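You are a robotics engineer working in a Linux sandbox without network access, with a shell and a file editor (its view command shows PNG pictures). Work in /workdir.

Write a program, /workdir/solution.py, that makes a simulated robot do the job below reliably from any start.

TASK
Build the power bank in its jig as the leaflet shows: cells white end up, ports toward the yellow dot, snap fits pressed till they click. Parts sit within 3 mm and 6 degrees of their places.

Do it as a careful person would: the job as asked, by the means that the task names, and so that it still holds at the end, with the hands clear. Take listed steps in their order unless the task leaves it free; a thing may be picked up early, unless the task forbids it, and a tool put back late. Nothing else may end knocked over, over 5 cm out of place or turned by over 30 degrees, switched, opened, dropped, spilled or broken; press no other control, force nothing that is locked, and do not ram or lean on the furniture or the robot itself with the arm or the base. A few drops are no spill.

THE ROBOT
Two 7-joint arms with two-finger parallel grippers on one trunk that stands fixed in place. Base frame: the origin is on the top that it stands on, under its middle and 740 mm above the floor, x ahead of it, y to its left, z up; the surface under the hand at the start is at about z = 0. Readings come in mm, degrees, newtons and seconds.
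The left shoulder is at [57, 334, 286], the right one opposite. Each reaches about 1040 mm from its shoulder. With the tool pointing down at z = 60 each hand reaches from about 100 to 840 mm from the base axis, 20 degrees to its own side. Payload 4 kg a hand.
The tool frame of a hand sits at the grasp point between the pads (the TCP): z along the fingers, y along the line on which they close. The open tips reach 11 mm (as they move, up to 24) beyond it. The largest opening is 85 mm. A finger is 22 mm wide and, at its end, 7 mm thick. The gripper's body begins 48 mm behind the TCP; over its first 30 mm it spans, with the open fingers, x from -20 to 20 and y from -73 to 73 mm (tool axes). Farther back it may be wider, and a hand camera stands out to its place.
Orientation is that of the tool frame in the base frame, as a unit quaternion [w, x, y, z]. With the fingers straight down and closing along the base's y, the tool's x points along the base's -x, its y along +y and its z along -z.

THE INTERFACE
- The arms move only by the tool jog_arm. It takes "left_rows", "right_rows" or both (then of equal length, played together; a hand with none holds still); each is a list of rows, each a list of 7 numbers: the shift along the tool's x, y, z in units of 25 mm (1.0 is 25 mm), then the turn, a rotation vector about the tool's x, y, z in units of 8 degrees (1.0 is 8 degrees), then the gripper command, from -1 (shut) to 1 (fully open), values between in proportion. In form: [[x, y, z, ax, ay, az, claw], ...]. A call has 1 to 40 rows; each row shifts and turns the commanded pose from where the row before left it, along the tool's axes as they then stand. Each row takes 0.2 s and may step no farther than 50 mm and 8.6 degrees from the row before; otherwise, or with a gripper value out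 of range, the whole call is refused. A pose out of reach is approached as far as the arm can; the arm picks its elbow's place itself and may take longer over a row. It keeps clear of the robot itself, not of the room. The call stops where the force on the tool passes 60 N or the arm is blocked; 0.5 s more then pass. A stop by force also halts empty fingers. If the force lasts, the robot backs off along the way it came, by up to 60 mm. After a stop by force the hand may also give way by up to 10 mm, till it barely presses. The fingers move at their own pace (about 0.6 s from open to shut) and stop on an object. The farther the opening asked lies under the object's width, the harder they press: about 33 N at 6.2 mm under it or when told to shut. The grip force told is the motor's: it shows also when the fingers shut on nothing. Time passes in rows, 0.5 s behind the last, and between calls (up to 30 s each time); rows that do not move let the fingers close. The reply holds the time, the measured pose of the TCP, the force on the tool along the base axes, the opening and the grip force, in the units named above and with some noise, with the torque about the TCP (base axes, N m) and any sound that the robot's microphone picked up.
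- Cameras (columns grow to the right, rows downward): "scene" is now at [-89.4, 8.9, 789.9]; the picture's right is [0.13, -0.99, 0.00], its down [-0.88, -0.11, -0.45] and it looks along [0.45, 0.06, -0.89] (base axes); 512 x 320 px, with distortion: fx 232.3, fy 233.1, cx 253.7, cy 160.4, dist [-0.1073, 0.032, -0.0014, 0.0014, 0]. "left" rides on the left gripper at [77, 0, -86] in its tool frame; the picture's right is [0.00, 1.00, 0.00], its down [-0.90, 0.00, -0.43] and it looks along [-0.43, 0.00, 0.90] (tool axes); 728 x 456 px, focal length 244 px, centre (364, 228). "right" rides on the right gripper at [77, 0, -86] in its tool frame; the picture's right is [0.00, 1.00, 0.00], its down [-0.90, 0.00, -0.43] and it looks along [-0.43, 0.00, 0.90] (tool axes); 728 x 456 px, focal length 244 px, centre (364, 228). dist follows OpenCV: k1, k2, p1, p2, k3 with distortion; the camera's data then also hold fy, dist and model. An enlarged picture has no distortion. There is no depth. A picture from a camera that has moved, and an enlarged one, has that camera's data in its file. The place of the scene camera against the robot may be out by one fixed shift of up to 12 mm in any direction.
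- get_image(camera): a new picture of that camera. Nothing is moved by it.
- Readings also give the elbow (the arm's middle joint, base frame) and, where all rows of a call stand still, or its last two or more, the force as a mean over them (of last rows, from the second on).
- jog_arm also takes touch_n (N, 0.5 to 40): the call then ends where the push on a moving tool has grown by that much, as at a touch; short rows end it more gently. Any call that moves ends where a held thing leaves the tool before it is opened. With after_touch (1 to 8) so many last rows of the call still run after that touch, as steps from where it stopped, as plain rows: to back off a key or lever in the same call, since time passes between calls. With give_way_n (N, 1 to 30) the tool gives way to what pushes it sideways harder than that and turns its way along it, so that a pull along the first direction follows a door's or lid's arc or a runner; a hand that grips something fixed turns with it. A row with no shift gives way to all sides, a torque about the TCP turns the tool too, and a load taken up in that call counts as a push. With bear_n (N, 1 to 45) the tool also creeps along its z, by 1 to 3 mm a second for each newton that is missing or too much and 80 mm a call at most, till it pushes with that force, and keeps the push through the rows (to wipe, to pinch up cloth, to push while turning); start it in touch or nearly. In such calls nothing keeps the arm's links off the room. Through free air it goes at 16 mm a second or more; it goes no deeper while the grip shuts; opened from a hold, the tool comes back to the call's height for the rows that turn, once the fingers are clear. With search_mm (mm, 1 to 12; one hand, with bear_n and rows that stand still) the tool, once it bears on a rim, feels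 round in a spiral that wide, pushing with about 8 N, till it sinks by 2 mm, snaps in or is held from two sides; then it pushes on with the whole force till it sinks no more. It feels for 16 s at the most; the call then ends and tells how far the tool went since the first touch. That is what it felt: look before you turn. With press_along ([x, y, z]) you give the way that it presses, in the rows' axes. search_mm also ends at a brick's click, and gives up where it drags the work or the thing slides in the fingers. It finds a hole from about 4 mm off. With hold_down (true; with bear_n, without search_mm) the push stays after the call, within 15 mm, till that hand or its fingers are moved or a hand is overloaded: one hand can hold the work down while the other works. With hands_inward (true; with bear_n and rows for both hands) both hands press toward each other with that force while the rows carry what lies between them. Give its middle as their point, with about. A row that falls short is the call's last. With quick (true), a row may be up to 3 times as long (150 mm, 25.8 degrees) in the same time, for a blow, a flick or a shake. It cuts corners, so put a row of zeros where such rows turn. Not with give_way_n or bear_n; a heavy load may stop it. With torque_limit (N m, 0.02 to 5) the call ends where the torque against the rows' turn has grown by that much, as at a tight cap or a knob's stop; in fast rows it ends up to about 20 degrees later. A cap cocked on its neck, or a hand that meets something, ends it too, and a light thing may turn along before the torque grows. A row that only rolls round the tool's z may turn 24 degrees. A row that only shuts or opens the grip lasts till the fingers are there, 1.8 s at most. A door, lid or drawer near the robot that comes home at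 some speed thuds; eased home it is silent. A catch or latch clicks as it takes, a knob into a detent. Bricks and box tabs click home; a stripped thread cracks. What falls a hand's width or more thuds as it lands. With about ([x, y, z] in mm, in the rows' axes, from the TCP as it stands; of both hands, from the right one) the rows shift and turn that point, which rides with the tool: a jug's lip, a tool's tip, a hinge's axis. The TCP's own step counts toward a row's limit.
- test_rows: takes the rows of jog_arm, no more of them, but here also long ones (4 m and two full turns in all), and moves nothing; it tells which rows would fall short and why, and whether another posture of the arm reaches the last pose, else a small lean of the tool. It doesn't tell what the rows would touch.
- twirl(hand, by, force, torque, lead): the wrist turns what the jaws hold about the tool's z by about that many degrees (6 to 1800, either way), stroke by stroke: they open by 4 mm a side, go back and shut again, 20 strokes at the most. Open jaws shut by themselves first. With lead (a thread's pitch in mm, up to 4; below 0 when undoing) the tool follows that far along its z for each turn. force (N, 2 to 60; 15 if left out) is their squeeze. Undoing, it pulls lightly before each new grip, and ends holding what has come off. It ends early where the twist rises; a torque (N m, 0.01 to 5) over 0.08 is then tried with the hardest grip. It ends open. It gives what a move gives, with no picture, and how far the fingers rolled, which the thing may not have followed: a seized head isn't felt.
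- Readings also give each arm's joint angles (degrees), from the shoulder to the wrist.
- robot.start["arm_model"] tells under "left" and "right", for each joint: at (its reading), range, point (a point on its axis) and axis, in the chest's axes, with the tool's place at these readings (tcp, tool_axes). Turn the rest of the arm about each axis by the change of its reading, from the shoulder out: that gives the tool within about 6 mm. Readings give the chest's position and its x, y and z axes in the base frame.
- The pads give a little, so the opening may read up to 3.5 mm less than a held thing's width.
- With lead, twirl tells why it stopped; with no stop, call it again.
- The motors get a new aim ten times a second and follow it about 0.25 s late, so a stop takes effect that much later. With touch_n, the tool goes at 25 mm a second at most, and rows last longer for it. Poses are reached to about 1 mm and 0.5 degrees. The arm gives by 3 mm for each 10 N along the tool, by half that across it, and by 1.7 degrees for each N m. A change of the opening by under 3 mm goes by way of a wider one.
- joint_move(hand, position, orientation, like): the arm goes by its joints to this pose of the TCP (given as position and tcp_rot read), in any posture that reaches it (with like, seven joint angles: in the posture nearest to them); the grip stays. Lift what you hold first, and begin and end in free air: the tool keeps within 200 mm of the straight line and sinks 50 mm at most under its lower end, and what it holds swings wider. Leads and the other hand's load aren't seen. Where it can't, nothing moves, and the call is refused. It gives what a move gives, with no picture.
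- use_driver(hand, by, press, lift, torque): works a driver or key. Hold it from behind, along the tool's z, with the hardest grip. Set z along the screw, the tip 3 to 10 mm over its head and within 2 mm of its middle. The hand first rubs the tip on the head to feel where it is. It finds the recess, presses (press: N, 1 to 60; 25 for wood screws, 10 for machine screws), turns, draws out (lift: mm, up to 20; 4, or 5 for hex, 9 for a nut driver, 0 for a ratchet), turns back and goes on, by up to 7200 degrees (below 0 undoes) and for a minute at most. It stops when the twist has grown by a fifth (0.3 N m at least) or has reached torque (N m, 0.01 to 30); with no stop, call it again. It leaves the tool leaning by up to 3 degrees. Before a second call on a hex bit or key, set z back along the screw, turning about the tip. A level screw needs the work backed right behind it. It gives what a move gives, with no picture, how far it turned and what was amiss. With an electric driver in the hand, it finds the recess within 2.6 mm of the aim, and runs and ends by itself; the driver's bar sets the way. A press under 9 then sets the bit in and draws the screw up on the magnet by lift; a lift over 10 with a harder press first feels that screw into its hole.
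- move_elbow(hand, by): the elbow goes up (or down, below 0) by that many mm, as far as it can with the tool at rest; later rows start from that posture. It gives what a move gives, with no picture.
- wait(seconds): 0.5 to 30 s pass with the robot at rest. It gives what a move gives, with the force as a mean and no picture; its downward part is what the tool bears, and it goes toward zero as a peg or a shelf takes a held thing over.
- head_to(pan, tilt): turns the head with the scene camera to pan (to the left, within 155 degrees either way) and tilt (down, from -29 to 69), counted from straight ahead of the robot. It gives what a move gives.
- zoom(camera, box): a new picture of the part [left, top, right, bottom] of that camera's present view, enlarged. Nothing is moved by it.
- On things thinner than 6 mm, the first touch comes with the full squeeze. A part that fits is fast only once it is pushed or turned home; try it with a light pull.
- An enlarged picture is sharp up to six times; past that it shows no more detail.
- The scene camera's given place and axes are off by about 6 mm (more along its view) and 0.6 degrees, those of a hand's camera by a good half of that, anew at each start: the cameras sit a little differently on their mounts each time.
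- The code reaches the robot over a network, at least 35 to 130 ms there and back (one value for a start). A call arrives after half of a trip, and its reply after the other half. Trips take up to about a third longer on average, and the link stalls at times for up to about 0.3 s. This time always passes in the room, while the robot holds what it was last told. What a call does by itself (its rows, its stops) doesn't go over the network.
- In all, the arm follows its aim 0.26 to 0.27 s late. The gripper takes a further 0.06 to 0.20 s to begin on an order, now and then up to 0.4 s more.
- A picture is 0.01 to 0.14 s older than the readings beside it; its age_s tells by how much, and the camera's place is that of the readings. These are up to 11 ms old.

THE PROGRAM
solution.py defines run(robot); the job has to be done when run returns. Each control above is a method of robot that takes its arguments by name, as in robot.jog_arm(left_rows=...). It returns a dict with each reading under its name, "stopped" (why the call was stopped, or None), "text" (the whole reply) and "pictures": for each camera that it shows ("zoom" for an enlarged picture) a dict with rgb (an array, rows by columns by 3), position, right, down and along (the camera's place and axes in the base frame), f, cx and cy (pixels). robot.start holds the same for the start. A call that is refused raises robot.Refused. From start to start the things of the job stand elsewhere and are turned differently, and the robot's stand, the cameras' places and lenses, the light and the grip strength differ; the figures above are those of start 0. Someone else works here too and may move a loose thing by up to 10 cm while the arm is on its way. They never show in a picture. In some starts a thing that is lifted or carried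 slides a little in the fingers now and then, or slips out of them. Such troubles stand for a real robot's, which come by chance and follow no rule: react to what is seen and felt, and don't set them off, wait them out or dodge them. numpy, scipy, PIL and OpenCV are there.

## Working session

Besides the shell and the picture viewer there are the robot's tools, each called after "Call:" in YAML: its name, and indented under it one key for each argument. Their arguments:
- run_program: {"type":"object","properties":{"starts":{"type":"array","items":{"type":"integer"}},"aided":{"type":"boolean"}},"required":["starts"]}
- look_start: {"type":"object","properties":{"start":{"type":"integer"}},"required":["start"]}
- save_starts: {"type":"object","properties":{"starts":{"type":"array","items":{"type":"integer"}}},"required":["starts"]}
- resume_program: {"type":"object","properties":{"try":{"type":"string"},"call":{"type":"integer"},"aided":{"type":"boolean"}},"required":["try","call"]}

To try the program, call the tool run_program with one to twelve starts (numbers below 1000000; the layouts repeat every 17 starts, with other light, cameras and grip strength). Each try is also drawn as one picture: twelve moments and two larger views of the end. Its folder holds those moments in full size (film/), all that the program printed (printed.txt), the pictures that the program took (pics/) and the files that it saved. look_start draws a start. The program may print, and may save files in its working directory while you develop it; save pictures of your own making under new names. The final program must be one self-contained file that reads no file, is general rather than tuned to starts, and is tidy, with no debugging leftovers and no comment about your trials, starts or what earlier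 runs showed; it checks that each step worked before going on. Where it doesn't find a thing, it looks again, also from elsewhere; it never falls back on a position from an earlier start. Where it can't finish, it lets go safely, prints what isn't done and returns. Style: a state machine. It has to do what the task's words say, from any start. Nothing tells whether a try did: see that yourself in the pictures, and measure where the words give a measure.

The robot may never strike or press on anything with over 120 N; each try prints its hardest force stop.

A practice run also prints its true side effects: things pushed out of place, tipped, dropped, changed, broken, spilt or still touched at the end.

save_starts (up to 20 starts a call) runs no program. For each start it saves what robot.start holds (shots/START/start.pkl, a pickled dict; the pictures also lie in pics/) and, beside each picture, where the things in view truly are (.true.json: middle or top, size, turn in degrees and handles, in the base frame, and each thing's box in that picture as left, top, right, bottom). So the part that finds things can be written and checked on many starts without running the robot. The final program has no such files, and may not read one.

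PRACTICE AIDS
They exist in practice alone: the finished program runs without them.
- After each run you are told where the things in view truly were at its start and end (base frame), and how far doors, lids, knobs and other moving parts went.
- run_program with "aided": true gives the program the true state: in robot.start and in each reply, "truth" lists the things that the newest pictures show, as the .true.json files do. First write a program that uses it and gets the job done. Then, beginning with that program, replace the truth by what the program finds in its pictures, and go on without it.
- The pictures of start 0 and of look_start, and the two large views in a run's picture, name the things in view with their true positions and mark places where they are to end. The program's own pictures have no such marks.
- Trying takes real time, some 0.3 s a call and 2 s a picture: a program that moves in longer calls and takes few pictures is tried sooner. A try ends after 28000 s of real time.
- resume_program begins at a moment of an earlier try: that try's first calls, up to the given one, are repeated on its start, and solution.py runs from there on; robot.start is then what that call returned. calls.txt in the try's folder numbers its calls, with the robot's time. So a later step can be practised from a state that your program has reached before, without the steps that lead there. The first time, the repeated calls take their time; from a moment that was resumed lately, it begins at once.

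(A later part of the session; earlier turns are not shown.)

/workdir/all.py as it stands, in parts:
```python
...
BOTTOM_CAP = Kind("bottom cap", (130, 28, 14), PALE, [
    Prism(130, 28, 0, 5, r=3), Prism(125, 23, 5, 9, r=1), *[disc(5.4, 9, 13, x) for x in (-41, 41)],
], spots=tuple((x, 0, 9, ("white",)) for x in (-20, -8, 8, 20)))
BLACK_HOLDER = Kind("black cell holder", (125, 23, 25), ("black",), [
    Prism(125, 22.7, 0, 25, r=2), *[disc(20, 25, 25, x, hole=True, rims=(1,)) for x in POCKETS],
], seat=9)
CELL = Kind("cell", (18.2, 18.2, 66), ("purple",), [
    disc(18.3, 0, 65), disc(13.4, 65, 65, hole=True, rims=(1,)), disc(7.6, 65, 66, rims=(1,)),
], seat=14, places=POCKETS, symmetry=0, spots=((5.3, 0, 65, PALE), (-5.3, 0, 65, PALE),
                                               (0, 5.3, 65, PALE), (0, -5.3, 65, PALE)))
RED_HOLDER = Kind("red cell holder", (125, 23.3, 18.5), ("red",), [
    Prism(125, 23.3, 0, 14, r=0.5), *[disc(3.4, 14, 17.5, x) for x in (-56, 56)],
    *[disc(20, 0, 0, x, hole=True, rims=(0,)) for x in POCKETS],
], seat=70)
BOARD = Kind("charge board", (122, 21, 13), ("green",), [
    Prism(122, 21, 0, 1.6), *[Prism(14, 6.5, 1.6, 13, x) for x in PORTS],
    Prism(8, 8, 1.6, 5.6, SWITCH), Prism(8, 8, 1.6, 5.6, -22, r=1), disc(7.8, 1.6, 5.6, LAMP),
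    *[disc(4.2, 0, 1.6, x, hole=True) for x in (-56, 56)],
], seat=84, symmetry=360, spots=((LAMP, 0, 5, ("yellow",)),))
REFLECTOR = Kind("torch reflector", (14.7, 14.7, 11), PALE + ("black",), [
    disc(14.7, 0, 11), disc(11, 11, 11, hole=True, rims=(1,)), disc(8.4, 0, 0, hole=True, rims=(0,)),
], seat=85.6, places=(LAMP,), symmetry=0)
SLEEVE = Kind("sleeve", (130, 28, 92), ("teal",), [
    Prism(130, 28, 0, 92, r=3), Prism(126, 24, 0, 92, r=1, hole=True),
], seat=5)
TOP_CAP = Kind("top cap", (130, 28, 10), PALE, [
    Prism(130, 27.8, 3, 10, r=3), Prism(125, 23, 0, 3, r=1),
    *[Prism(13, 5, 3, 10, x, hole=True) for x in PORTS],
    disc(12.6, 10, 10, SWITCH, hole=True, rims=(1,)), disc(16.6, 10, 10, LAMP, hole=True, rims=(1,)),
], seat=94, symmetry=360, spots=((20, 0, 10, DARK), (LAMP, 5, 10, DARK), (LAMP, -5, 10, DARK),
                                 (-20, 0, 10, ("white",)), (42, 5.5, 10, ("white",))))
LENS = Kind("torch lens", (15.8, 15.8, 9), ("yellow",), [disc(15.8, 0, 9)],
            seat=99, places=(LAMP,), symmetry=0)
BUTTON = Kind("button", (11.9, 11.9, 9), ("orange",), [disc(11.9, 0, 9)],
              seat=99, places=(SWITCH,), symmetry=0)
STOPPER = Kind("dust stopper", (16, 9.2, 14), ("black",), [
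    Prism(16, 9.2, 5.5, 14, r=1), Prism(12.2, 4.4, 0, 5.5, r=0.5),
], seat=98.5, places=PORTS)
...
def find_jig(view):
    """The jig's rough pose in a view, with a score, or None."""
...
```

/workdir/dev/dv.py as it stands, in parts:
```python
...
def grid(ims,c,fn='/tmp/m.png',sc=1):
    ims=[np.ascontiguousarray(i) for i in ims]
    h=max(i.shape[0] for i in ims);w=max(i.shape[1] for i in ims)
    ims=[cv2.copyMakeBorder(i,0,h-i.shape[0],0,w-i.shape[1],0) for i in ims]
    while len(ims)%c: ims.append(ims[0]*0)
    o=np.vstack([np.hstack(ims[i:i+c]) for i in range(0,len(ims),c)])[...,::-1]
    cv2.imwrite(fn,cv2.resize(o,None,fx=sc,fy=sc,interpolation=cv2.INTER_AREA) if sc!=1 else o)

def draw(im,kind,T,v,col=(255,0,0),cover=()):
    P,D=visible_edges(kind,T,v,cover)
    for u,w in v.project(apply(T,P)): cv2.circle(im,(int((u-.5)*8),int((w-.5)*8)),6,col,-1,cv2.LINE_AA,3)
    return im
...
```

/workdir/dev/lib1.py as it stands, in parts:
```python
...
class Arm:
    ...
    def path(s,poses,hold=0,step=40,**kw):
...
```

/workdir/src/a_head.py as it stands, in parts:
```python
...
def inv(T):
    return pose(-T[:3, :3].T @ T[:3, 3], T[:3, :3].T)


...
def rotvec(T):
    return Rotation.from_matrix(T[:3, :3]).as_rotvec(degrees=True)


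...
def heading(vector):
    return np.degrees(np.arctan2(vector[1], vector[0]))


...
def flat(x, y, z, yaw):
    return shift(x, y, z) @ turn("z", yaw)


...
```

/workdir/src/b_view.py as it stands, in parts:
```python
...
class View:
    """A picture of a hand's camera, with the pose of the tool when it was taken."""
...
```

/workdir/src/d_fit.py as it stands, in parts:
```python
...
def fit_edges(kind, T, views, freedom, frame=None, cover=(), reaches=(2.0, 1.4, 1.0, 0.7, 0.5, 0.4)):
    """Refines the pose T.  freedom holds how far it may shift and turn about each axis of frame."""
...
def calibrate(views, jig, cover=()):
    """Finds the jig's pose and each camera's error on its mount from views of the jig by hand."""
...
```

Call:
run_program:
  starts: [18,20,21,22,23,24,26,27]
  aided: true

```text
start 18: the program ran to its end; ended at 149 s after 111 calls; force stops 0; side effects: none; picture: runs/013_start18/film.png
truly, at the start (base frame, mm): purple cell middle [253.0, 265.0, 33.0], turned -141.0 degrees; purple cell middle [552.0, 283.0, 33.0], turned -66.0 degrees; purple cell middle [460.0, 272.0, 37.0], turned 16.0 degrees; purple cell middle [308.0, 126.0, 33.0], turned 11.0 degrees; purple cell middle [460.0, 206.0, 37.0], turned 122.0 degrees; purple cell middle [434.0, 23.0, 33.0], turned -67.0 degrees; red cell holder middle [342.0, 217.0, 9.0], turned 85.0 degrees; white bottom cap middle [149.0, 133.0, 7.0], turned -28.0 degrees; black cell holder middle [421.0, 401.0, 13.0], turned 13.0 degrees; charge board middle [225.0, 21.0, 7.0], turned -15.0 degrees; torch reflector middle [275.0, -46.0, 6.0], turned -59.0 degrees; teal sleeve middle [498.0, -255.0, 46.0], turned 169.0 degrees; white top cap middle [185.0, -113.0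, 5.0], turned 20.0 degrees; yellow torch lens middle [365.0, -375.0, 5.0], turned 25.0 degrees; dust stopper middle [329.0, 9.0, 7.0], turned 44.0 degrees; dust stopper middle [303.0, -230.0, 7.0], turned -7.0 degrees
truly, at the end (base frame, mm): purple cell middle [253.0, 265.0, 33.0], turned -141.0 degrees; purple cell middle [552.0, 283.0, 33.0], turned -66.0 degrees; purple cell middle [460.0, 272.0, 37.0], turned 16.0 degrees; purple cell middle [308.0, 126.0, 33.0], turned 11.0 degrees; purple cell middle [460.0, 206.0, 37.0], turned 122.0 degrees; purple cell middle [434.0, 23.0, 33.0], turned -67.0 degrees; red cell holder middle [342.0, 217.0, 9.0], turned 85.0 degrees; white bottom cap middle [149.0, 133.0, 7.0], turned -28.0 degrees; black cell holder middle [421.0, 401.0, 13.0], turned 13.0 degrees; charge board middle [225.0, 21.0, 7.0], turned -15.0 degrees; teal sleeve middle [498.0, -255.0, 46.0], turned 169.0 degrees; white top cap middle [185.0, -113.0, 5.0], turned 20.0 degrees; yellow torch lens middle [365.0, -375.0, 5.0], turned 25.0 degrees; dust stopper middle [329.0, 9.0, 7.0], turned 44.0 degrees; dust stopper middle [303.0, -230.0, 7.0], turned -7.0 degrees; jaw block middle [190.0, 667.0, 9.0], turned -84.0 degrees
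17 31

start 20: the program ran to its end; ended at 155 s after 111 calls; force stops 0; side effects: none; picture: runs/013_start20/film.png
truly, at the start (base frame, mm): purple cell middle [578.0, 460.0, 33.0], turned 108.0 degrees; purple cell middle [460.0, 404.0, 37.0], turned -37.0 degrees; purple cell middle [460.0, 372.0, 37.0], turned 16.0 degrees; purple cell middle [460.0, 339.0, 37.0], turned 69.0 degrees; purple cell middle [109.0, 162.0, 33.0], turned -82.0 degrees; purple cell middle [315.0, 180.0, 33.0], turned 83.0 degrees; red cell holder middle [296.0, 444.0, 9.0], turned 118.0 degrees; white bottom cap middle [173.0, 220.0, 7.0], turned -80.0 degrees; black cell holder middle [474.0, 144.0, 13.0], turned 129.0 degrees; charge board middle [195.0, -55.0, 13.0], turned -164.0 degrees; torch reflector middle [462.0, 59.0, 6.0], turned 6.0 degrees; teal sleeve middle [196.0, 62.0, 46.0], turned -135.0 degrees; white top cap middle [339.0, -227.0, 5.0], turned 92.0 degrees; orange button middle [285.0, 144.0, 5.0], turned 165.0 degrees; yellow torch lens middle [405.0, -109.0, 5.0], turned -124.0 degrees; dust stopper middle [456.0, -2.0, 7.0], turned -83.0 degrees
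truly, at the end (base frame, mm): purple cell middle [578.0, 460.0, 33.0], turned 108.0 degrees; purple cell middle [460.0, 404.0, 37.0], turned -37.0 degrees; purple cell middle [460.0, 372.0, 37.0], turned 16.0 degrees; purple cell middle [460.0, 339.0, 37.0], turned 69.0 degrees; purple cell middle [109.0, 162.0, 33.0], turned -82.0 degrees; purple cell middle [315.0, 180.0, 33.0], turned 83.0 degrees; red cell holder middle [296.0, 444.0, 9.0], turned 118.0 degrees; white bottom cap middle [173.0, 220.0, 7.0], turned -80.0 degrees; black cell holder middle [474.0, 144.0, 13.0], turned 129.0 degrees; charge board middle [195.0, -55.0, 13.0], turned -164.0 degrees; torch reflector middle [462.0, 59.0, 6.0], turned 6.0 degrees; teal sleeve middle [196.0, 62.0, 46.0], turned -135.0 degrees; white top cap middle [339.0, -227.0, 5.0], turned 92.0 degrees; orange button middle [285.0, 144.0, 5.0], turned 165.0 degrees; yellow torch lens middle [405.0, -109.0, 5.0], turned -124.0 degrees; dust stopper middle [456.0, -2.0, 7.0], turned -83.0 degrees
16 30

start 21: the program ran to its end; ended at 127 s after 106 calls; force stops 0; side effects: none; picture: runs/013_start21/film.png
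truly, at the start (base frame, mm): purple cell middle [529.0, 258.0, 33.0], turned -72.0 degrees; purple cell middle [519.0, 208.0, 33.0], turned -162.0 degrees; purple cell middle [396.0, 224.0, 33.0], turned -108.0 degrees; purple cell middle [339.0, 166.0, 33.0], turned -123.0 degrees; purple cell middle [416.0, 183.0, 33.0], turned -130.0 degrees; purple cell middle [433.0, -106.0, 33.0], turned -159.0 degrees; red cell holder middle [293.0, 46.0, 9.0], turned 177.0 degrees; white bottom cap middle [243.0, -46.0, 7.0], turned -24.0 degrees; black cell holder middle [407.0, 338.0, 13.0], turned -148.0 degrees; charge board middle [356.0, -272.0, 15.0], turned 143.0 degrees; torch reflector middle [422.0, -396.0, 6.0], turned 77.0 degrees; teal sleeve middle [462.0, -206.0, 46.0], turned -76.0 degrees; white top cap middle [366.0, -401.0, 5.0], turned -92.0 degrees; orange button middle [418.0, -357.0, 5.0], turned 115.0 degrees; yellow torch lens middle [266.0, -204.0, 5.0], turned -145.0 degrees; dust stopper middle [561.0, -310.0, 7.0], turned -73.0 degrees
truly, at the end (base frame, mm): purple cell middle [529.0, 258.0, 33.0], turned -72.0 degrees; purple cell middle [519.0, 208.0, 33.0], turned -162.0 degrees; purple cell middle [396.0, 224.0, 33.0], turned -108.0 degrees; purple cell middle [339.0, 166.0, 33.0], turned -123.0 degrees; purple cell middle [416.0, 183.0, 33.0], turned -130.0 degrees; purple cell middle [433.0, -106.0, 33.0], turned -159.0 degrees; red cell holder middle [293.0, 46.0, 9.0], turned 177.0 degrees; white bottom cap middle [243.0, -46.0, 7.0], turned -24.0 degrees; black cell holder middle [407.0, 338.0, 13.0], turned -148.0 degrees; charge board middle [356.0, -272.0, 15.0], turned 143.0 degrees; torch reflector middle [422.0, -396.0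, 6.0], turned 77.0 degrees; teal sleeve middle [462.0, -206.0, 46.0], turned -76.0 degrees; white top cap middle [366.0, -401.0, 5.0], turned -92.0 degrees; orange button middle [418.0, -357.0, 5.0], turned 115.0 degrees; yellow torch lens middle [266.0, -204.0, 5.0], turned -145.0 degrees; dust stopper middle [561.0, -310.0, 7.0], turned -73.0 degrees
16 30

start 22: the program ran to its end; ended at 137 s after 106 calls; force stops 0; side effects: none; picture: runs/013_start22/film.png
truly, at the start (base frame, mm): purple cell middle [352.0, 363.0, 33.0], turned 35.0 degrees; purple cell middle [526.0, 332.0, 33.0], turned 125.0 degrees; purple cell middle [402.0, 310.0, 33.0], turned -12.0 degrees; purple cell middle [460.0, 239.0, 37.0], turned 69.0 degrees; purple cell middle [400.0, 207.0, 33.0], turned 174.0 degrees; purple cell middle [273.0, 17.0, 33.0], turned -14.0 degrees; red cell holder middle [211.0, 100.0, 9.0], turned -79.0 degrees; white bottom cap middle [139.0, 240.0, 7.0], turned -164.0 degrees; black cell holder middle [350.0, 170.0, 13.0], turned -180.0 degrees; charge board middle [108.0, 52.0, 7.0], turned 79.0 degrees; torch reflector middle [317.0, -187.0, 6.0], turned -176.0 degrees; teal sleeve middle [431.0, -163.0, 46.0], turned 18.0 degrees; white top cap middle [356.0, -329.0, 5.0], turned -169.0 degrees; orange button middle [236.0, -73.0, 5.0], turned -163.0 degrees; yellow torch lens middle [450.0, -12.0, 5.0], turned 141.0 degrees; dust stopper middle [494.0, 40.0, 7.0], turned 178.0 degrees
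truly, at the end (base frame, mm): purple cell middle [352.0, 363.0, 33.0], turned 35.0 degrees; purple cell middle [526.0, 332.0, 33.0], turned 125.0 degrees; purple cell middle [402.0, 310.0, 33.0], turned -12.0 degrees; purple cell middle [460.0, 239.0, 37.0], turned 69.0 degrees; purple cell middle [400.0, 207.0, 33.0], turned 174.0 degrees; purple cell middle [273.0, 17.0, 33.0], turned -14.0 degrees; red cell holder middle [211.0, 100.0, 9.0], turned -79.0 degrees; white bottom cap middle [139.0, 240.0, 7.0], turned -164.0 degrees; black cell holder middle [350.0, 170.0, 13.0], turned -180.0 degrees; charge board middle [108.0, 52.0, 7.0], turned 79.0 degrees; torch reflector middle [317.0, -187.0, 6.0], turned -176.0 degrees; teal sleeve middle [431.0, -163.0, 46.0], turned 18.0 degrees; white top cap middle [356.0, -329.0, 5.0], turned -169.0 degrees; orange button middle [236.0, -73.0, 5.0], turned -163.0 degrees; yellow torch lens middle [450.0, -12.0, 5.0], turned 141.0 degrees; dust stopper middle [494.0, 40.0, 7.0], turned 178.0 degrees
no view of {'name': 'white bottom cap', 'centre': [139.0, 240.0, 7.0], 'size': [130.0, 28.0, 14.0], 'yaw': -164.0, 'tilt': 0, 'foot_top_z': [0.0, 14.0]}
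16 29

start 23: the program ran to its end; ended at 130 s after 106 calls; force stops 0; side effects: none; picture: runs/013_start23/film.png
truly, at the start (base frame, mm): purple cell middle [612.0, 265.0, 33.0], turned -42.0 degrees; purple cell middle [368.0, 117.0, 33.0], turned 15.0 degrees; purple cell middle [544.0, 188.0, 33.0], turned 27.0 degrees; purple cell middle [232.0, 61.0, 33.0], turned 152.0 degrees; purple cell middle [279.0, 33.0, 33.0], turned 158.0 degrees; purple cell middle [377.0, -244.0, 33.0], turned -51.0 degrees; red cell holder middle [232.0, 158.0, 9.0], turned -165.0 degrees; white bottom cap middle [177.0, -21.0, 7.0], turned 0.0 degrees; black cell holder middle [493.0, -54.0, 13.0], turned -101.0 degrees; charge board middle [382.0, -432.0, 7.0], turned -90.0 degrees; torch reflector middle [170.0, -67.0, 6.0], turned -153.0 degrees; teal sleeve middle [487.0, -327.0, 46.0], turned 83.0 degrees; white top cap middle [332.0, -427.0, 5.0], turned 103.0 degrees; orange button middle [315.0, 18.0, 5.0], turned 54.0 degrees; yellow torch lens middle [506.0, -224.0, 5.0], turned -113.0 degrees; dust stopper middle [337.0, -162.0, 7.0], turned -163.0 degrees
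truly, at the end (base frame, mm): purple cell middle [612.0, 265.0, 33.0], turned -42.0 degrees; purple cell middle [368.0, 117.0, 33.0], turned 15.0 degrees; purple cell middle [544.0, 188.0, 33.0], turned 27.0 degrees; purple cell middle [232.0, 61.0, 33.0], turned 152.0 degrees; purple cell middle [279.0, 33.0, 33.0], turned 158.0 degrees; purple cell middle [377.0, -244.0, 33.0], turned -51.0 degrees; red cell holder middle [232.0, 158.0, 9.0], turned -165.0 degrees; white bottom cap middle [177.0, -21.0, 7.0], turned 0.0 degrees; black cell holder middle [493.0, -54.0, 13.0], turned -101.0 degrees; charge board middle [382.0, -432.0, 7.0], turned -90.0 degrees; torch reflector middle [170.0, -67.0, 6.0], turned -153.0 degrees; teal sleeve middle [487.0, -327.0, 46.0], turned 83.0 degrees; white top cap middle [332.0, -427.0, 5.0], turned 103.0 degrees; orange button middle [315.0, 18.0, 5.0], turned 54.0 degrees; yellow torch lens middle [506.0, -224.0, 5.0], turned -113.0 degrees; dust stopper middle [337.0, -162.0, 7.0], turned -163.0 degrees
16 30

start 24: the program ran to its end; ended at 167 s after 125 calls; force stops 0; side effects: none; picture: runs/013_start24/film.png
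truly, at the start (base frame, mm): purple cell middle [435.0, 290.0, 33.0], turned 176.0 degrees; purple cell middle [298.0, 242.0, 33.0], turned 72.0 degrees; purple cell middle [383.0, 136.0, 33.0], turned -162.0 degrees; purple cell middle [460.0, 139.0, 37.0], turned 69.0 degrees; purple cell middle [295.0, 125.0, 33.0], turned -133.0 degrees; purple cell middle [432.0, -29.0, 33.0], turned 95.0 degrees; red cell holder middle [247.0, -16.0, 9.0], turned -22.0 degrees; white bottom cap middle [155.0, 163.0, 7.0], turned -61.0 degrees; black cell holder middle [222.0, -113.0, 13.0], turned -13.0 degrees; charge board middle [240.0, -292.0, 10.0], turned 1.0 degrees; teal sleeve middle [460.0, -173.0, 46.0], turned -96.0 degrees; white top cap middle [466.0, -340.0, 5.0], turned -153.0 degrees; orange button middle [382.0, -191.0, 5.0], turned 81.0 degrees; yellow torch lens middle [315.0, -380.0, 5.0], turned -177.0 degrees; dust stopper middle [368.0, -248.0, 7.0], turned -93.0 degrees; power bank leaflet middle [622.0, -59.0, 133.0], turned -91.0 degrees
truly, at the end (base frame, mm): purple cell middle [435.0, 290.0, 33.0], turned 176.0 degrees; purple cell middle [298.0, 242.0, 33.0], turned 72.0 degrees; purple cell middle [383.0, 136.0, 33.0], turned -162.0 degrees; purple cell middle [460.0, 139.0, 37.0], turned 69.0 degrees; purple cell middle [295.0, 125.0, 33.0], turned -133.0 degrees; purple cell middle [432.0, -29.0, 33.0], turned 95.0 degrees; red cell holder middle [247.0, -16.0, 9.0], turned -22.0 degrees; white bottom cap middle [155.0, 163.0, 7.0], turned -61.0 degrees; black cell holder middle [222.0, -113.0, 13.0], turned -13.0 degrees; charge board middle [240.0, -292.0, 10.0], turned 1.0 degrees; teal sleeve middle [460.0, -173.0, 46.0], turned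 -96.0 degrees; white top cap middle [466.0, -340.0, 5.0], turned -153.0 degrees; orange button middle [382.0, -191.0, 5.0], turned 81.0 degrees; yellow torch lens middle [315.0, -380.0, 5.0], turned -177.0 degrees; dust stopper middle [368.0, -248.0, 7.0], turned -93.0 degrees; jaw block middle [190.0, 567.0, 9.0], turned -84.0 degrees
no view of {'name': 'torch reflector', 'centre': [107.0, -270.0, 6.0], 'size': [15.0, 15.0, 11.0], 'yaw': -128.0, 'tilt': 0, 'foot_top_z': [0.0, 11.0]}
20 31

start 26: the program ran to its end; ended at 149 s after 111 calls; force stops 0; side effects: none; picture: runs/013_start26/film.png
truly, at the start (base frame, mm): purple cell middle [520.0, 515.0, 33.0], turned 120.0 degrees; purple cell middle [401.0, 495.0, 33.0], turned -109.0 degrees; purple cell middle [323.0, 362.0, 33.0], turned 62.0 degrees; purple cell middle [460.0, 439.0, 37.0], turned 69.0 degrees; purple cell middle [320.0, 276.0, 33.0], turned -1.0 degrees; purple cell middle [311.0, 203.0, 33.0], turned 140.0 degrees; red cell holder middle [294.0, 602.0, 9.0], turned 134.0 degrees; white bottom cap middle [251.0, 373.0, 7.0], turned -109.0 degrees; black cell holder middle [456.0, 223.0, 13.0], turned -70.0 degrees; charge board middle [288.0, -178.0, 7.0], turned 80.0 degrees; torch reflector middle [333.0, -47.0, 6.0], turned -100.0 degrees; teal sleeve middle [430.0, 79.0, 46.0], turned -11.0 degrees; white top cap middle [169.0, 165.0, 5.0], turned -113.0 degrees; yellow torch lens middle [276.0, -89.0, 5.0], turned -136.0 degrees; dust stopper middle [461.0, 24.0, 7.0], turned -137.0 degrees; dust stopper middle [252.0, 199.0, 7.0], turned 26.0 degrees
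truly, at the end (base frame, mm): purple cell middle [520.0, 515.0, 33.0], turned 120.0 degrees; purple cell middle [401.0, 495.0, 33.0], turned -109.0 degrees; purple cell middle [323.0, 362.0, 33.0], turned 62.0 degrees; purple cell middle [460.0, 439.0, 37.0], turned 69.0 degrees; purple cell middle [320.0, 276.0, 33.0], turned -1.0 degrees; purple cell middle [311.0, 203.0, 33.0], turned 140.0 degrees; red cell holder middle [294.0, 602.0, 9.0], turned 134.0 degrees; white bottom cap middle [251.0, 373.0, 7.0], turned -109.0 degrees; black cell holder middle [456.0, 223.0, 13.0], turned -70.0 degrees; charge board middle [288.0, -178.0, 7.0], turned 80.0 degrees; torch reflector middle [333.0, -47.0, 6.0], turned -100.0 degrees; teal sleeve middle [430.0, 79.0, 46.0], turned -11.0 degrees; white top cap middle [169.0, 165.0, 5.0], turned -113.0 degrees; orange button middle [146.0, -19.0, 5.0], turned 128.0 degrees; yellow torch lens middle [276.0, -89.0, 5.0], turned -136.0 degrees; dust stopper middle [252.0, 199.0, 7.0], turned 26.0 degrees
no view of {'name': 'white bottom cap', 'centre': [251.0, 373.0, 7.0], 'size': [130.0, 28.0, 14.0], 'yaw': -109.0, 'tilt': 0, 'foot_top_z': [0.0, 14.0]}
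17 30

start 27: the program ran to its end; ended at 154 s after 114 calls; force stops 0; side effects: none; picture: runs/013_start27/film.png
truly, at the start (base frame, mm): purple cell middle [445.0, 245.0, 33.0], turned -130.0 degrees; purple cell middle [348.0, 35.0, 33.0], turned 136.0 degrees; purple cell middle [400.0, -27.0, 33.0], turned -146.0 degrees; purple cell middle [406.0, 44.0, 33.0], turned -80.0 degrees; purple cell middle [434.0, -204.0, 33.0], turned 137.0 degrees; purple cell middle [484.0, -215.0, 33.0], turned 21.0 degrees; red cell holder middle [216.0, 21.0, 9.0], turned 91.0 degrees; white bottom cap middle [162.0, -151.0, 7.0], turned -96.0 degrees; black cell holder middle [295.0, 219.0, 13.0], turned 96.0 degrees; charge board middle [356.0, -353.0, 7.0], turned -96.0 degrees; torch reflector middle [221.0, -294.0, 6.0], turned 52.0 degrees; teal sleeve middle [523.0, -459.0, 46.0], turned -57.0 degrees; white top cap middle [370.0, -534.0, 5.0], turned 86.0 degrees; orange button middle [487.0, -134.0, 5.0], turned -80.0 degrees; yellow torch lens middle [270.0, -277.0, 5.0], turned -5.0 degrees; dust stopper middle [209.0, -190.0, 7.0], turned 111.0 degrees
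truly, at the end (base frame, mm): purple cell middle [445.0, 245.0, 33.0], turned -130.0 degrees; purple cell middle [348.0, 35.0, 33.0], turned 136.0 degrees; purple cell middle [400.0, -27.0, 33.0], turned -146.0 degrees; purple cell middle [406.0, 44.0, 33.0], turned -80.0 degrees; purple cell middle [434.0, -204.0, 33.0], turned 137.0 degrees; purple cell middle [484.0, -215.0, 33.0], turned 21.0 degrees; red cell holder middle [216.0, 21.0, 9.0], turned 91.0 degrees; white bottom cap middle [162.0, -151.0, 7.0], turned -96.0 degrees; black cell holder middle [295.0, 219.0, 13.0], turned 96.0 degrees; charge board middle [356.0, -353.0, 7.0], turned -96.0 degrees; torch reflector middle [221.0, -294.0, 6.0], turned 52.0 degrees; teal sleeve middle [523.0, -459.0, 46.0], turned -57.0 degrees; white top cap middle [370.0, -534.0, 5.0], turned 86.0 degrees; orange button middle [487.0, -134.0, 5.0], turned -80.0 degrees; yellow torch lens middle [270.0, -277.0, 5.0], turned -5.0 degrees; dust stopper middle [209.0, -190.0, 7.0], turned 111.0 degrees
16 30
```

Call:
run_program:
  starts: [25,28,29,30,31,32,33]
  aided: true

```text
start 25: the program ran to its end; ended at 147 s after 107 calls; force stops 0; side effects: none; picture: runs/014_start25/film.png
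truly, at the start (base frame, mm): purple cell middle [297.0, 327.0, 33.0], turned -171.0 degrees; purple cell middle [390.0, 246.0, 33.0], turned -102.0 degrees; purple cell middle [207.0, 217.0, 33.0], turned -171.0 degrees; purple cell middle [390.0, 147.0, 33.0], turned -159.0 degrees; purple cell middle [460.0, 156.0, 37.0], turned 122.0 degrees; purple cell middle [262.0, 82.0, 33.0], turned 27.0 degrees; red cell holder middle [558.0, 346.0, 9.0], turned -33.0 degrees; white bottom cap middle [299.0, 191.0, 7.0], turned 78.0 degrees; black cell holder middle [125.0, -37.0, 13.0], turned 63.0 degrees; charge board middle [172.0, -253.0, 7.0], turned -130.0 degrees; torch reflector middle [327.0, 86.0, 6.0], turned 171.0 degrees; teal sleeve middle [447.0, -80.0, 46.0], turned -102.0 degrees; white top cap middle [528.0, -359.0, 5.0], turned 153.0 degrees; orange button middle [419.0, -225.0, 5.0], turned -54.0 degrees; yellow torch lens middle [422.0, 25.0, 5.0], turned 36.0 degrees; dust stopper middle [300.0, -346.0, 7.0], turned 74.0 degrees
truly, at the end (base frame, mm): purple cell middle [297.0, 327.0, 33.0], turned -171.0 degrees; purple cell middle [390.0, 246.0, 33.0], turned -102.0 degrees; purple cell middle [207.0, 217.0, 33.0], turned -171.0 degrees; purple cell middle [390.0, 147.0, 33.0], turned -159.0 degrees; purple cell middle [460.0, 156.0, 37.0], turned 122.0 degrees; purple cell middle [262.0, 82.0, 33.0], turned 27.0 degrees; red cell holder middle [558.0, 346.0, 9.0], turned -33.0 degrees; white bottom cap middle [299.0, 191.0, 7.0], turned 78.0 degrees; black cell holder middle [125.0, -37.0, 13.0], turned 63.0 degrees; charge board middle [172.0, -253.0, 7.0], turned -130.0 degrees; torch reflector middle [327.0, 86.0, 6.0], turned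 171.0 degrees; teal sleeve middle [447.0, -80.0, 46.0], turned -102.0 degrees; white top cap middle [528.0, -359.0, 5.0], turned 153.0 degrees; orange button middle [419.0, -225.0, 5.0], turned -54.0 degrees; yellow torch lens middle [422.0, 25.0, 5.0], turned 36.0 degrees; dust stopper middle [300.0, -346.0, 7.0], turned 74.0 degrees
no view of {'name': 'red cell holder', 'centre': [558.0, 346.0, 9.0], 'size': [125.0, 23.0, 18.0], 'yaw': -33.0, 'tilt': 0, 'foot_top_z': [0.0, 19.0]}
16 29

start 28: the program ran to its end; ended at 133 s after 103 calls; force stops 0; side effects: none; picture: runs/014_start28/film.png
truly, at the start (base frame, mm): purple cell middle [374.0, 226.0, 33.0], turned 106.0 degrees; purple cell middle [375.0, 64.0, 33.0], turned 118.0 degrees; purple cell middle [585.0, 84.0, 33.0], turned -146.0 degrees; purple cell middle [510.0, 28.0, 33.0], turned -102.0 degrees; purple cell middle [460.0, 6.0, 37.0], turned 122.0 degrees; purple cell middle [407.0, -320.0, 33.0], turned -170.0 degrees; red cell holder middle [231.0, -168.0, 9.0], turned 55.0 degrees; white bottom cap middle [459.0, -214.0, 7.0], turned -82.0 degrees; black cell holder middle [183.0, 78.0, 13.0], turned 136.0 degrees; charge board middle [368.0, -500.0, 7.0], turned 107.0 degrees; torch reflector middle [471.0, -312.0, 6.0], turned -150.0 degrees; teal sleeve middle [478.0, -423.0, 46.0], turned -93.0 degrees; white top cap middle [170.0, -455.0, 5.0], turned -81.0 degrees; orange button middle [284.0, -537.0, 5.0], turned -56.0 degrees; yellow torch lens middle [285.0, -268.0, 5.0], turned 64.0 degrees; dust stopper middle [316.0, -393.0, 7.0], turned -49.0 degrees
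truly, at the end (base frame, mm): purple cell middle [374.0, 226.0, 33.0], turned 106.0 degrees; purple cell middle [375.0, 64.0, 33.0], turned 118.0 degrees; purple cell middle [585.0, 84.0, 33.0], turned -146.0 degrees; purple cell middle [510.0, 28.0, 33.0], turned -102.0 degrees; purple cell middle [460.0, 6.0, 37.0], turned 122.0 degrees; purple cell middle [407.0, -320.0, 33.0], turned -170.0 degrees; red cell holder middle [231.0, -168.0, 9.0], turned 55.0 degrees; white bottom cap middle [459.0, -214.0, 7.0], turned -82.0 degrees; black cell holder middle [183.0, 78.0, 13.0], turned 136.0 degrees; charge board middle [368.0, -500.0, 7.0], turned 107.0 degrees; torch reflector middle [471.0, -312.0, 6.0], turned -150.0 degrees; teal sleeve middle [478.0, -423.0, 46.0], turned -93.0 degrees; white top cap middle [170.0, -455.0, 5.0], turned -81.0 degrees; orange button middle [284.0, -537.0, 5.0], turned -56.0 degrees; dust stopper middle [316.0, -393.0, 7.0], turned -49.0 degrees; dust stopper middle [272.0, -451.0, 7.0], turned -169.0 degrees
no view of {'name': 'white top cap', 'centre': [170.0, -455.0, 5.0], 'size': [130.0, 28.0, 10.0], 'yaw': -81.0, 'tilt': 0, 'foot_top_z': [0.0, 10.0]}
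16 29

start 29: the program crashed; ended at 118 s after 85 calls; force stops 0; side effects: none; picture: runs/014_start29/film.png
truly, at the start (base frame, mm): purple cell middle [360.0, 337.0, 37.0], turned -90.0 degrees; purple cell middle [441.0, 309.0, 33.0], turned 130.0 degrees; purple cell middle [360.0, 272.0, 37.0], turned 16.0 degrees; purple cell middle [360.0, 239.0, 37.0], turned 69.0 degrees; purple cell middle [360.0, 206.0, 37.0], turned 122.0 degrees; purple cell middle [193.0, 83.0, 33.0], turned -88.0 degrees; red cell holder middle [20.0, 172.0, 9.0], turned -101.0 degrees; white bottom cap middle [228.0, 293.0, 7.0], turned 107.0 degrees; black cell holder middle [142.0, 235.0, 13.0], turned 102.0 degrees; charge board middle [300.0, 32.0, 19.0], turned -2.0 degrees; teal sleeve middle [401.0, 33.0, 46.0], turned 97.0 degrees; white top cap middle [334.0, -150.0, 5.0], turned 0.0 degrees; dust stopper middle [322.0, -303.0, 7.0], turned 9.0 degrees; dust stopper middle [213.0, -7.0, 7.0], turned 87.0 degrees; power bank leaflet middle [534.0, 30.0, 133.0], turned -90.0 degrees
truly, at the end (base frame, mm): purple cell middle [360.0, 337.0, 37.0], turned -90.0 degrees; purple cell middle [441.0, 309.0, 33.0], turned 130.0 degrees; purple cell middle [360.0, 272.0, 37.0], turned 16.0 degrees; purple cell middle [360.0, 239.0, 37.0], turned 69.0 degrees; purple cell middle [360.0, 206.0, 37.0], turned 122.0 degrees; purple cell middle [193.0, 83.0, 33.0], turned -88.0 degrees; red cell holder middle [20.0, 172.0, 9.0], turned -101.0 degrees; white bottom cap middle [228.0, 293.0, 7.0], turned 107.0 degrees; black cell holder middle [142.0, 235.0, 13.0], turned 102.0 degrees; charge board middle [300.0, 32.0, 19.0], turned -2.0 degrees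; teal sleeve middle [401.0, 33.0, 46.0], turned 97.0 degrees; white top cap middle [334.0, -150.0, 5.0], turned 0.0 degrees; orange button middle [176.0, 17.0, 5.0], turned -62.0 degrees; dust stopper middle [322.0, -303.0, 7.0], turned 9.0 degrees; dust stopper middle [213.0, -7.0, 7.0], turned 87.0 degrees
Traceback (most recent call last):
  File "solution.py", line 865, in run
    if last not in(None,a): last.follow([shift(z=60)@last.aim]);park(last);last=None
                            ~~~~~~~~~~~^^^^^^^^^^^^^^^^^^^^^^^^
  File "solution.py", line 770, in follow
    raise Trouble(f"the {self.side} arm fell short by {distance:.0f} mm and {angle:.0f} degrees")
<run_path>.Trouble: the right arm fell short by 48 mm and 0 degrees

start 30: the program ran to its end; ended at 128 s after 97 calls; force stops 0; side effects: none; picture: runs/014_start30/film.png
truly, at the start (base frame, mm): purple cell middle [276.0, 351.0, 33.0], turned 97.0 degrees; purple cell middle [460.0, 404.0, 37.0], turned -37.0 degrees; purple cell middle [208.0, 376.0, 33.0], turned -62.0 degrees; purple cell middle [391.0, 235.0, 33.0], turned 157.0 degrees; purple cell middle [302.0, 228.0, 33.0], turned 74.0 degrees; purple cell middle [490.0, 120.0, 33.0], turned 121.0 degrees; red cell holder middle [222.0, 70.0, 9.0], turned -85.0 degrees; white bottom cap middle [544.0, 554.0, 7.0], turned -163.0 degrees; black cell holder middle [173.0, 277.0, 13.0], turned -81.0 degrees; charge board middle [355.0, -276.0, 17.0], turned 19.0 degrees; torch reflector middle [502.0, -136.0, 6.0], turned -167.0 degrees; teal sleeve middle [437.0, -96.0, 46.0], turned -74.0 degrees; white top cap middle [355.0, -287.0, 5.0], turned 149.0 degrees; orange button middle [356.0, -178.0, 5.0],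 turned -8.0 degrees; yellow torch lens middle [142.0, 76.0, 5.0], turned -7.0 degrees; dust stopper middle [432.0, 108.0, 7.0], turned -53.0 degrees
truly, at the end (base frame, mm): purple cell middle [276.0, 351.0, 33.0], turned 97.0 degrees; purple cell middle [460.0, 404.0, 37.0], turned -37.0 degrees; purple cell middle [208.0, 376.0, 33.0], turned -62.0 degrees; purple cell middle [391.0, 235.0, 33.0], turned 157.0 degrees; purple cell middle [302.0, 228.0, 33.0], turned 74.0 degrees; purple cell middle [490.0, 120.0, 33.0], turned 121.0 degrees; red cell holder middle [222.0, 70.0, 9.0], turned -85.0 degrees; white bottom cap middle [544.0, 554.0, 7.0], turned -163.0 degrees; black cell holder middle [173.0, 277.0, 13.0], turned -81.0 degrees; charge board middle [355.0, -276.0, 17.0], turned 19.0 degrees; torch reflector middle [502.0, -136.0, 6.0], turned -167.0 degrees; teal sleeve middle [437.0, -96.0, 46.0], turned -74.0 degrees; white top cap middle [355.0, -287.0, 5.0], turned 149.0 degrees; orange button middle [356.0, -178.0, 5.0], turned -8.0 degrees; yellow torch lens middle [142.0, 76.0, 5.0], turned -7.0 degrees; dust stopper middle [432.0, 108.0, 7.0], turned -53.0 degrees
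no view of {'name': 'black cell holder', 'centre': [173.0, 277.0, 13.0], 'size': [125.0, 23.0, 25.0], 'yaw': -81.0, 'tilt': 0, 'foot_top_z': [0.0, 25.0]}
no view of {'name': 'purple cell', 'centre': [208.0, 376.0, 33.0], 'size': [18.0, 18.0, 66.0], 'yaw': -62.0, 'tilt': 0, 'foot_top_z': [0.0, 66.0]}
no view of {'name': 'white bottom cap', 'centre': [544.0, 554.0, 7.0], 'size': [130.0, 28.0, 14.0], 'yaw': -163.0, 'tilt': 0, 'foot_top_z': [0.0, 14.0]}
16 27

start 31: the program ran to its end; ended at 138 s after 102 calls; force stops 0; side effects: none; picture: runs/014_start31/film.png
truly, at the start (base frame, mm): purple cell middle [217.0, 170.0, 33.0], turned 131.0 degrees; purple cell middle [508.0, 158.0, 33.0], turned 19.0 degrees; purple cell middle [581.0, 122.0, 33.0], turned 19.0 degrees; purple cell middle [153.0, 20.0, 33.0], turned -55.0 degrees; purple cell middle [460.0, 56.0, 37.0], turned 122.0 degrees; purple cell middle [305.0, -186.0, 33.0], turned 24.0 degrees; red cell holder middle [307.0, 193.0, 9.0], turned -135.0 degrees; white bottom cap middle [202.0, -94.0, 7.0], turned 19.0 degrees; black cell holder middle [221.0, 70.0, 13.0], turned -177.0 degrees; charge board middle [333.0, -363.0, 13.0], turned -91.0 degrees; torch reflector middle [443.0, -208.0, 6.0], turned -55.0 degrees; teal sleeve middle [381.0, -531.0, 46.0], turned 118.0 degrees; white top cap middle [462.0, -376.0, 5.0], turned -70.0 degrees; orange button middle [188.0, -477.0, 5.0], turned 47.0 degrees; yellow torch lens middle [420.0, -260.0, 5.0], turned 127.0 degrees; dust stopper middle [474.0, -286.0, 7.0], turned 116.0 degrees
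truly, at the end (base frame, mm): purple cell middle [217.0, 170.0, 33.0], turned 131.0 degrees; purple cell middle [508.0, 158.0, 33.0], turned 19.0 degrees; purple cell middle [581.0, 122.0, 33.0], turned 19.0 degrees; purple cell middle [153.0, 20.0, 33.0], turned -55.0 degrees; purple cell middle [460.0, 56.0, 37.0], turned 122.0 degrees; purple cell middle [305.0, -186.0, 33.0], turned 24.0 degrees; red cell holder middle [307.0, 193.0, 9.0], turned -135.0 degrees; white bottom cap middle [202.0, -94.0, 7.0], turned 19.0 degrees; black cell holder middle [221.0, 70.0, 13.0], turned -177.0 degrees; charge board middle [333.0, -363.0, 13.0], turned -91.0 degrees; torch reflector middle [443.0, -208.0, 6.0], turned -55.0 degrees; teal sleeve middle [381.0, -531.0, 46.0], turned 118.0 degrees; white top cap middle [462.0, -376.0, 5.0], turned -70.0 degrees; orange button middle [188.0, -477.0, 5.0], turned 47.0 degrees; yellow torch lens middle [420.0, -260.0, 5.0], turned 127.0 degrees; dust stopper middle [474.0, -286.0, 7.0], turned 116.0 degrees
no view of {'name': 'orange button', 'centre': [188.0, -477.0, 5.0], 'size': [12.0, 12.0, 9.0], 'yaw': 47.0, 'tilt': 0, 'foot_top_z': [0.0, 9.0]}
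16 29

start 32: the program ran to its end; ended at 140 s after 110 calls; force stops 0; side effects: none; picture: runs/014_start32/film.png
truly, at the start (base frame, mm): purple cell middle [497.0, 408.0, 33.0], turned -154.0 degrees; purple cell middle [654.0, 289.0, 33.0], turned -150.0 degrees; purple cell middle [294.0, 211.0, 33.0], turned 24.0 degrees; purple cell middle [508.0, 244.0, 33.0], turned -51.0 degrees; purple cell middle [430.0, 107.0, 33.0], turned 176.0 degrees; purple cell middle [473.0, 89.0, 33.0], turned -106.0 degrees; red cell holder middle [317.0, 293.0, 9.0], turned -179.0 degrees; white bottom cap middle [98.0, 52.0, 7.0], turned 109.0 degrees; black cell holder middle [297.0, 75.0, 13.0], turned -60.0 degrees; charge board middle [447.0, -59.0, 17.0], turned -143.0 degrees; teal sleeve middle [454.0, -313.0, 46.0], turned 146.0 degrees; white top cap middle [443.0, -70.0, 5.0], turned -89.0 degrees; orange button middle [559.0, -220.0, 5.0], turned -35.0 degrees; yellow torch lens middle [216.0, -65.0, 5.0], turned 176.0 degrees; dust stopper middle [416.0, -168.0, 7.0], turned -142.0 degrees; dust stopper middle [405.0, 161.0, 7.0], turned -6.0 degrees
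truly, at the end (base frame, mm): purple cell middle [497.0, 408.0, 33.0], turned -154.0 degrees; purple cell middle [654.0, 289.0, 33.0], turned -150.0 degrees; purple cell middle [294.0, 211.0, 33.0], turned 24.0 degrees; purple cell middle [508.0, 244.0, 33.0], turned -51.0 degrees; purple cell middle [430.0, 107.0, 33.0], turned 176.0 degrees; purple cell middle [473.0, 89.0, 33.0], turned -106.0 degrees; red cell holder middle [317.0, 293.0, 9.0], turned -179.0 degrees; white bottom cap middle [98.0, 52.0, 7.0], turned 109.0 degrees; black cell holder middle [297.0, 75.0, 13.0], turned -60.0 degrees; charge board middle [447.0, -59.0, 17.0], turned -143.0 degrees; teal sleeve middle [454.0, -313.0, 46.0], turned 146.0 degrees; white top cap middle [443.0, -70.0, 5.0], turned -89.0 degrees; orange button middle [559.0, -220.0, 5.0], turned -35.0 degrees; yellow torch lens middle [216.0, -65.0, 5.0], turned 176.0 degrees; dust stopper middle [416.0, -168.0, 7.0], turned -142.0 degrees; dust stopper middle [405.0, 161.0, 7.0], turned -6.0 degrees
17 31

start 33: the program ran to its end; ended at 199 s after 127 calls; force stops 0; side effects: none; picture: runs/014_start33/film.png
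truly, at the start (base frame, mm): purple cell middle [402.0, 325.0, 33.0], turned -124.0 degrees; purple cell middle [511.0, 340.0, 33.0], turned 13.0 degrees; purple cell middle [274.0, 245.0, 33.0], turned 51.0 degrees; purple cell middle [460.0, 239.0, 37.0], turned 69.0 degrees; purple cell middle [322.0, 26.0, 33.0], turned -8.0 degrees; purple cell middle [428.0, -92.0, 33.0], turned 131.0 degrees; red cell holder middle [389.0, 210.0, 9.0], turned 70.0 degrees; white bottom cap middle [211.0, 336.0, 7.0], turned 174.0 degrees; black cell holder middle [134.0, 136.0, 13.0], turned -109.0 degrees; charge board middle [354.0, -401.0, 17.0], turned -168.0 degrees; torch reflector middle [457.0, 36.0, 6.0], turned -99.0 degrees; teal sleeve middle [400.0, -207.0, 46.0], turned -149.0 degrees; white top cap middle [375.0, -391.0, 5.0], turned -146.0 degrees; yellow torch lens middle [279.0, -284.0, 5.0], turned 76.0 degrees; dust stopper middle [276.0, 53.0, 7.0], turned 72.0 degrees; power bank leaflet middle [629.0, 45.0, 133.0], turned -89.0 degrees
truly, at the end (base frame, mm): purple cell middle [402.0, 325.0, 33.0], turned -124.0 degrees; purple cell middle [511.0, 340.0, 33.0], turned 13.0 degrees; purple cell middle [274.0, 245.0, 33.0], turned 51.0 degrees; purple cell middle [460.0, 239.0, 37.0], turned 69.0 degrees; purple cell middle [322.0, 26.0, 33.0], turned -8.0 degrees; purple cell middle [428.0, -92.0, 33.0], turned 131.0 degrees; red cell holder middle [389.0, 210.0, 9.0], turned 70.0 degrees; white bottom cap middle [211.0, 336.0, 7.0], turned 174.0 degrees; black cell holder middle [134.0, 136.0, 13.0], turned -109.0 degrees; charge board middle [354.0, -401.0, 17.0], turned -168.0 degrees; torch reflector middle [457.0, 36.0, 6.0], turned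 -99.0 degrees; teal sleeve middle [400.0, -207.0, 46.0], turned -149.0 degrees; white top cap middle [375.0, -391.0, 5.0], turned -146.0 degrees; yellow torch lens middle [279.0, -284.0, 5.0], turned 76.0 degrees; jaw block middle [190.0, 667.0, 9.0], turned -84.0 degrees; clamp bar middle [100.0, 672.0, 4.0], turned -98.0 degrees
19 32
```

```bash
cd /workdir && cat > dev/data.py <<'E'
from dv import *
import time
RUNS={int(f.split('start')[1].split('/')[0])%17:f for f in sorted(glob.glob('/workdir/runs/01[234]_start*/data.pkl'))}
NAMES={'purple cell':CELL,'red cell holder':RED_HOLDER,'white bottom cap':BOTTOM_CAP,'black cell holder':BLACK_HOLDER,'charge board':BOARD,'torch reflector':REFLECTOR,'teal sleeve':SLEEVE,'white top cap':TOP_CAP,'orange button':BUTTON,'yellow torch lens':LENS,'dust stopper':STOPPER}
def load(l,err=None):
    D,T=pickle.load(open(RUNS[l],'rb'))
    if err is None and os.path.exists(f'/workdir/dev/cal{l}.pkl'): err=pickle.load(open(f'/workdir/dev/cal{l}.pkl','rb'))[1]
    hue={}
    for d in D:
        d['v']=v=View(d['pic'],d['tcp'],d['w'],np.zeros(6) if err is None else err[d['side']],hue.get(d['side']))
        if d['tag']=='start': v.labels;hue[d['side']]=v.mat_hue
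    return D,T
def jig_of(l): return pickle.load(open(f'/workdir/dev/cal{l}.pkl','rb'))[0]
E
cat > dev/t.py <<'E'
from data import *
for l in sorted(RUNS):
    D,T=load(l,{'left':np.zeros(6),'right':np.zeros(6)})
    f=[find_jig(d['v']) for d in D if d['tag']=='start'];f=[x for x in f if x];J=max(f,key=lambda x:x[0])[1]
    t=time.time()
    J2,err,used,rms=calibrate({s:[d['v'] for d in D if d['tag']=='jig' and d['side']==s] for s in('left','right')},J)
    print(l,J2[:3,3],round(heading(J2[:3,0]),2),err['left'],err['right'],used,round(rms,3),round(time.time()-t,1))
    pickle.dump((J2,err),open(f'dev/cal{l}.pkl','wb'))
E
python3 dev/t.py
```

```text
0 [380.15  30.01   0.  ] 90.31 [ 1.91  1.22 -0.23  0.17  0.12 -0.17] [ 0.22  2.18 -2.97  0.17  0.16 -0.25] 4 0.185 8.1
1 [379.91  30.16   0.  ] 90.18 [-4.89  2.39  1.42  0.1   0.12 -0.33] [-0.81  3.94 -2.61 -0.12  0.36 -0.17] 4 0.173 8.3
2 [330.02  79.87   0.  ] 90.34 [-3.26 -3.08 -2.06  0.17  0.29 -0.41] [-2.39  1.81 -8.43  0.09  0.06 -0.45] 4 0.195 8.4
3 [380.23 130.03   0.  ] 90.81 [-2.41 -1.74  7.61 -0.43  0.16 -0.26] [ 0.79  0.67  3.76  0.19  0.23 -0.75] 4 0.205 8.4
4 [380.12 -69.97   0.  ] 89.23 [ 1.83 -2.27  2.1   0.29 -0.22  0.53] [ 1.13 -3.74 -5.    0.01 -0.41  0.54] 4 0.233 8.0
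5 [379.97  30.03   0.  ] 89.7 [ 3.96 -0.69 -3.33 -0.35 -0.08 -0.02] [ 0.91  1.21  7.66  0.46 -0.27  0.42] 4 0.282 8.3
6 [380.19 -70.07   0.  ] 90.02 [ 2.88 -4.39 -0.23 -0.08 -0.3   0.17] [ 2.97  0.89  0.54 -0.04  0.02 -0.17] 4 0.225 8.7
7 [380.   -69.92   0.  ] 90.24 [-2.18  0.59 -1.3   0.03  0.22 -0.25] [-0.99 -0.45  0.09  0.08  0.14 -0.43] 4 0.203 8.0
8 [379.87 -20.08   0.  ] 89.27 [ 0.89 -0.73  3.32 -0.05 -0.3   0.62] [ 1.12 -0.29 -2.41  0.25 -0.5   0.54] 4 0.228 8.2
9 [380.07 230.24   0.  ] 89.78 [ 1.19 -2.04 -3.11  0.09  0.14  0.53] [-0.92 -1.78 -6.52 -0.09 -0.35 -0.04] 4 0.172 8.5
10 [ 379.93 -170.14    0.  ] 90.29 [ 4.77 -3.49  2.84 -0.04  0.28 -0.39] [-1.07  0.17 -6.26 -0.15 -0.02 -0.2 ] 4 0.183 8.8
11 [ 380.06 -169.67    0.  ] 89.6 [-0.66 -1.96 -5.69 -0.11  0.16  0.15] [ 2.61  2.51  2.07 -0.23 -0.26  0.1 ] 4 0.208 8.6
13 [379.88 130.12   0.  ] 90.04 [-0.81  2.77  8.73  0.1   0.02  0.12] [ 0.44  3.31  4.53 -0.1   0.19 -0.16] 4 0.141 8.8
14 [ 380.18 -120.02    0.  ] 89.94 [ 0.21 -1.65 -4.73  0.22 -0.02  0.33] [-1.06  0.13  2.21 -0.44 -0.28 -0.13] 4 0.232 8.4
15 [379.97  29.76   0.  ] 90.08 [ 2.42  1.02  2.49 -0.11 -0.04 -0.23] [-4.87 -1.21  1.97 -0.11 -0.28 -0.15] 4 0.17 8.4
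16 [379.95  29.97   0.  ] 90.31 [ 1.29 -4.67 -3.35 -0.12  0.09 -0.31] [ 1.67  0.91  0.2  -0.01 -0.02 -0.44] 4 0.205 8.4
```

```bash
cd /workdir && cat > dev/t.py <<'E'
from data import *
C={}
for l in sorted(RUNS):
    D,T=load(l)
    for d in D:
        t=d['tag']
        if isinstance(t,dict) and t['name'] in NAMES:
            C.setdefault(t['name'],[]).append((l,t,d['pic'],d['tcp'],d['w'],d['side'],d['v'].mat_hue))
for n,c in C.items():
    pickle.dump(c,open('dev/close_%s.pkl'%NAMES[n].name.replace(' ','_'),'wb'));print(n,len(c))
E
python3 dev/t.py
cat >> dev/data.py <<'E'
def closeups(kind):
    out=[]
    for l,t,pic,tcp,w,side,hue in pickle.load(open('/workdir/dev/close_%s.pkl'%kind.name.replace(' ','_'),'rb')):
        err=pickle.load(open(f'/workdir/dev/cal{l}.pkl','rb'))[1][side]
        x,y,_=t['centre']
        out.append((l,t,View(pic,tcp,w,err,hue),flat(x,y,t['foot_top_z'][0],t['yaw'])))
    return out
E
cat > dev/t.py <<'E'
from data import *
ims=[]
for k in (BOTTOM_CAP,BLACK_HOLDER,RED_HOLDER,BOARD,SLEEVE,TOP_CAP):
    c=[x for x in closeups(k) if x[1]['tilt']==0]
    l,t,v,T=c[1]
    f=fit_edges(k,T,[v],(3,3,0,0,0,3));print(k.name,l,f.support,(inv(T)@f.pose)[:3,3],rotvec(inv(T)@f.pose))
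    ims.append(draw(img(v),k,f.pose,v))
grid(ims,2)
E
python3 dev/t.py
```

```text
orange button 15
yellow torch lens 16
charge board 16
teal sleeve 16
dust stopper 22
white top cap 15
purple cell 94
black cell holder 15
torch reflector 15
white bottom cap 13
red cell holder 14
bottom cap 1 0.930264413356781 [-0.04 -0.25  0.  ] [0.  0.  0.2]
black cell holder 1 0.8540695905685425 [-0.13 -0.25  0.  ] [0.   0.   0.53]
red cell holder 1 0.7965815663337708 [-0.24  0.31  0.  ] [ 0.    0.   -0.14]
charge board 1 0.7593343257904053 [-0.04  0.05  0.  ] [0.  0.  0.3]
sleeve 1 0.8596352934837341 [ 0.14 -0.03  0.  ] [0.   0.   0.21]
top cap 1 0.5677516460418701 [ 0.13 -0.08  0.  ] [0.  0.  0.6]
```

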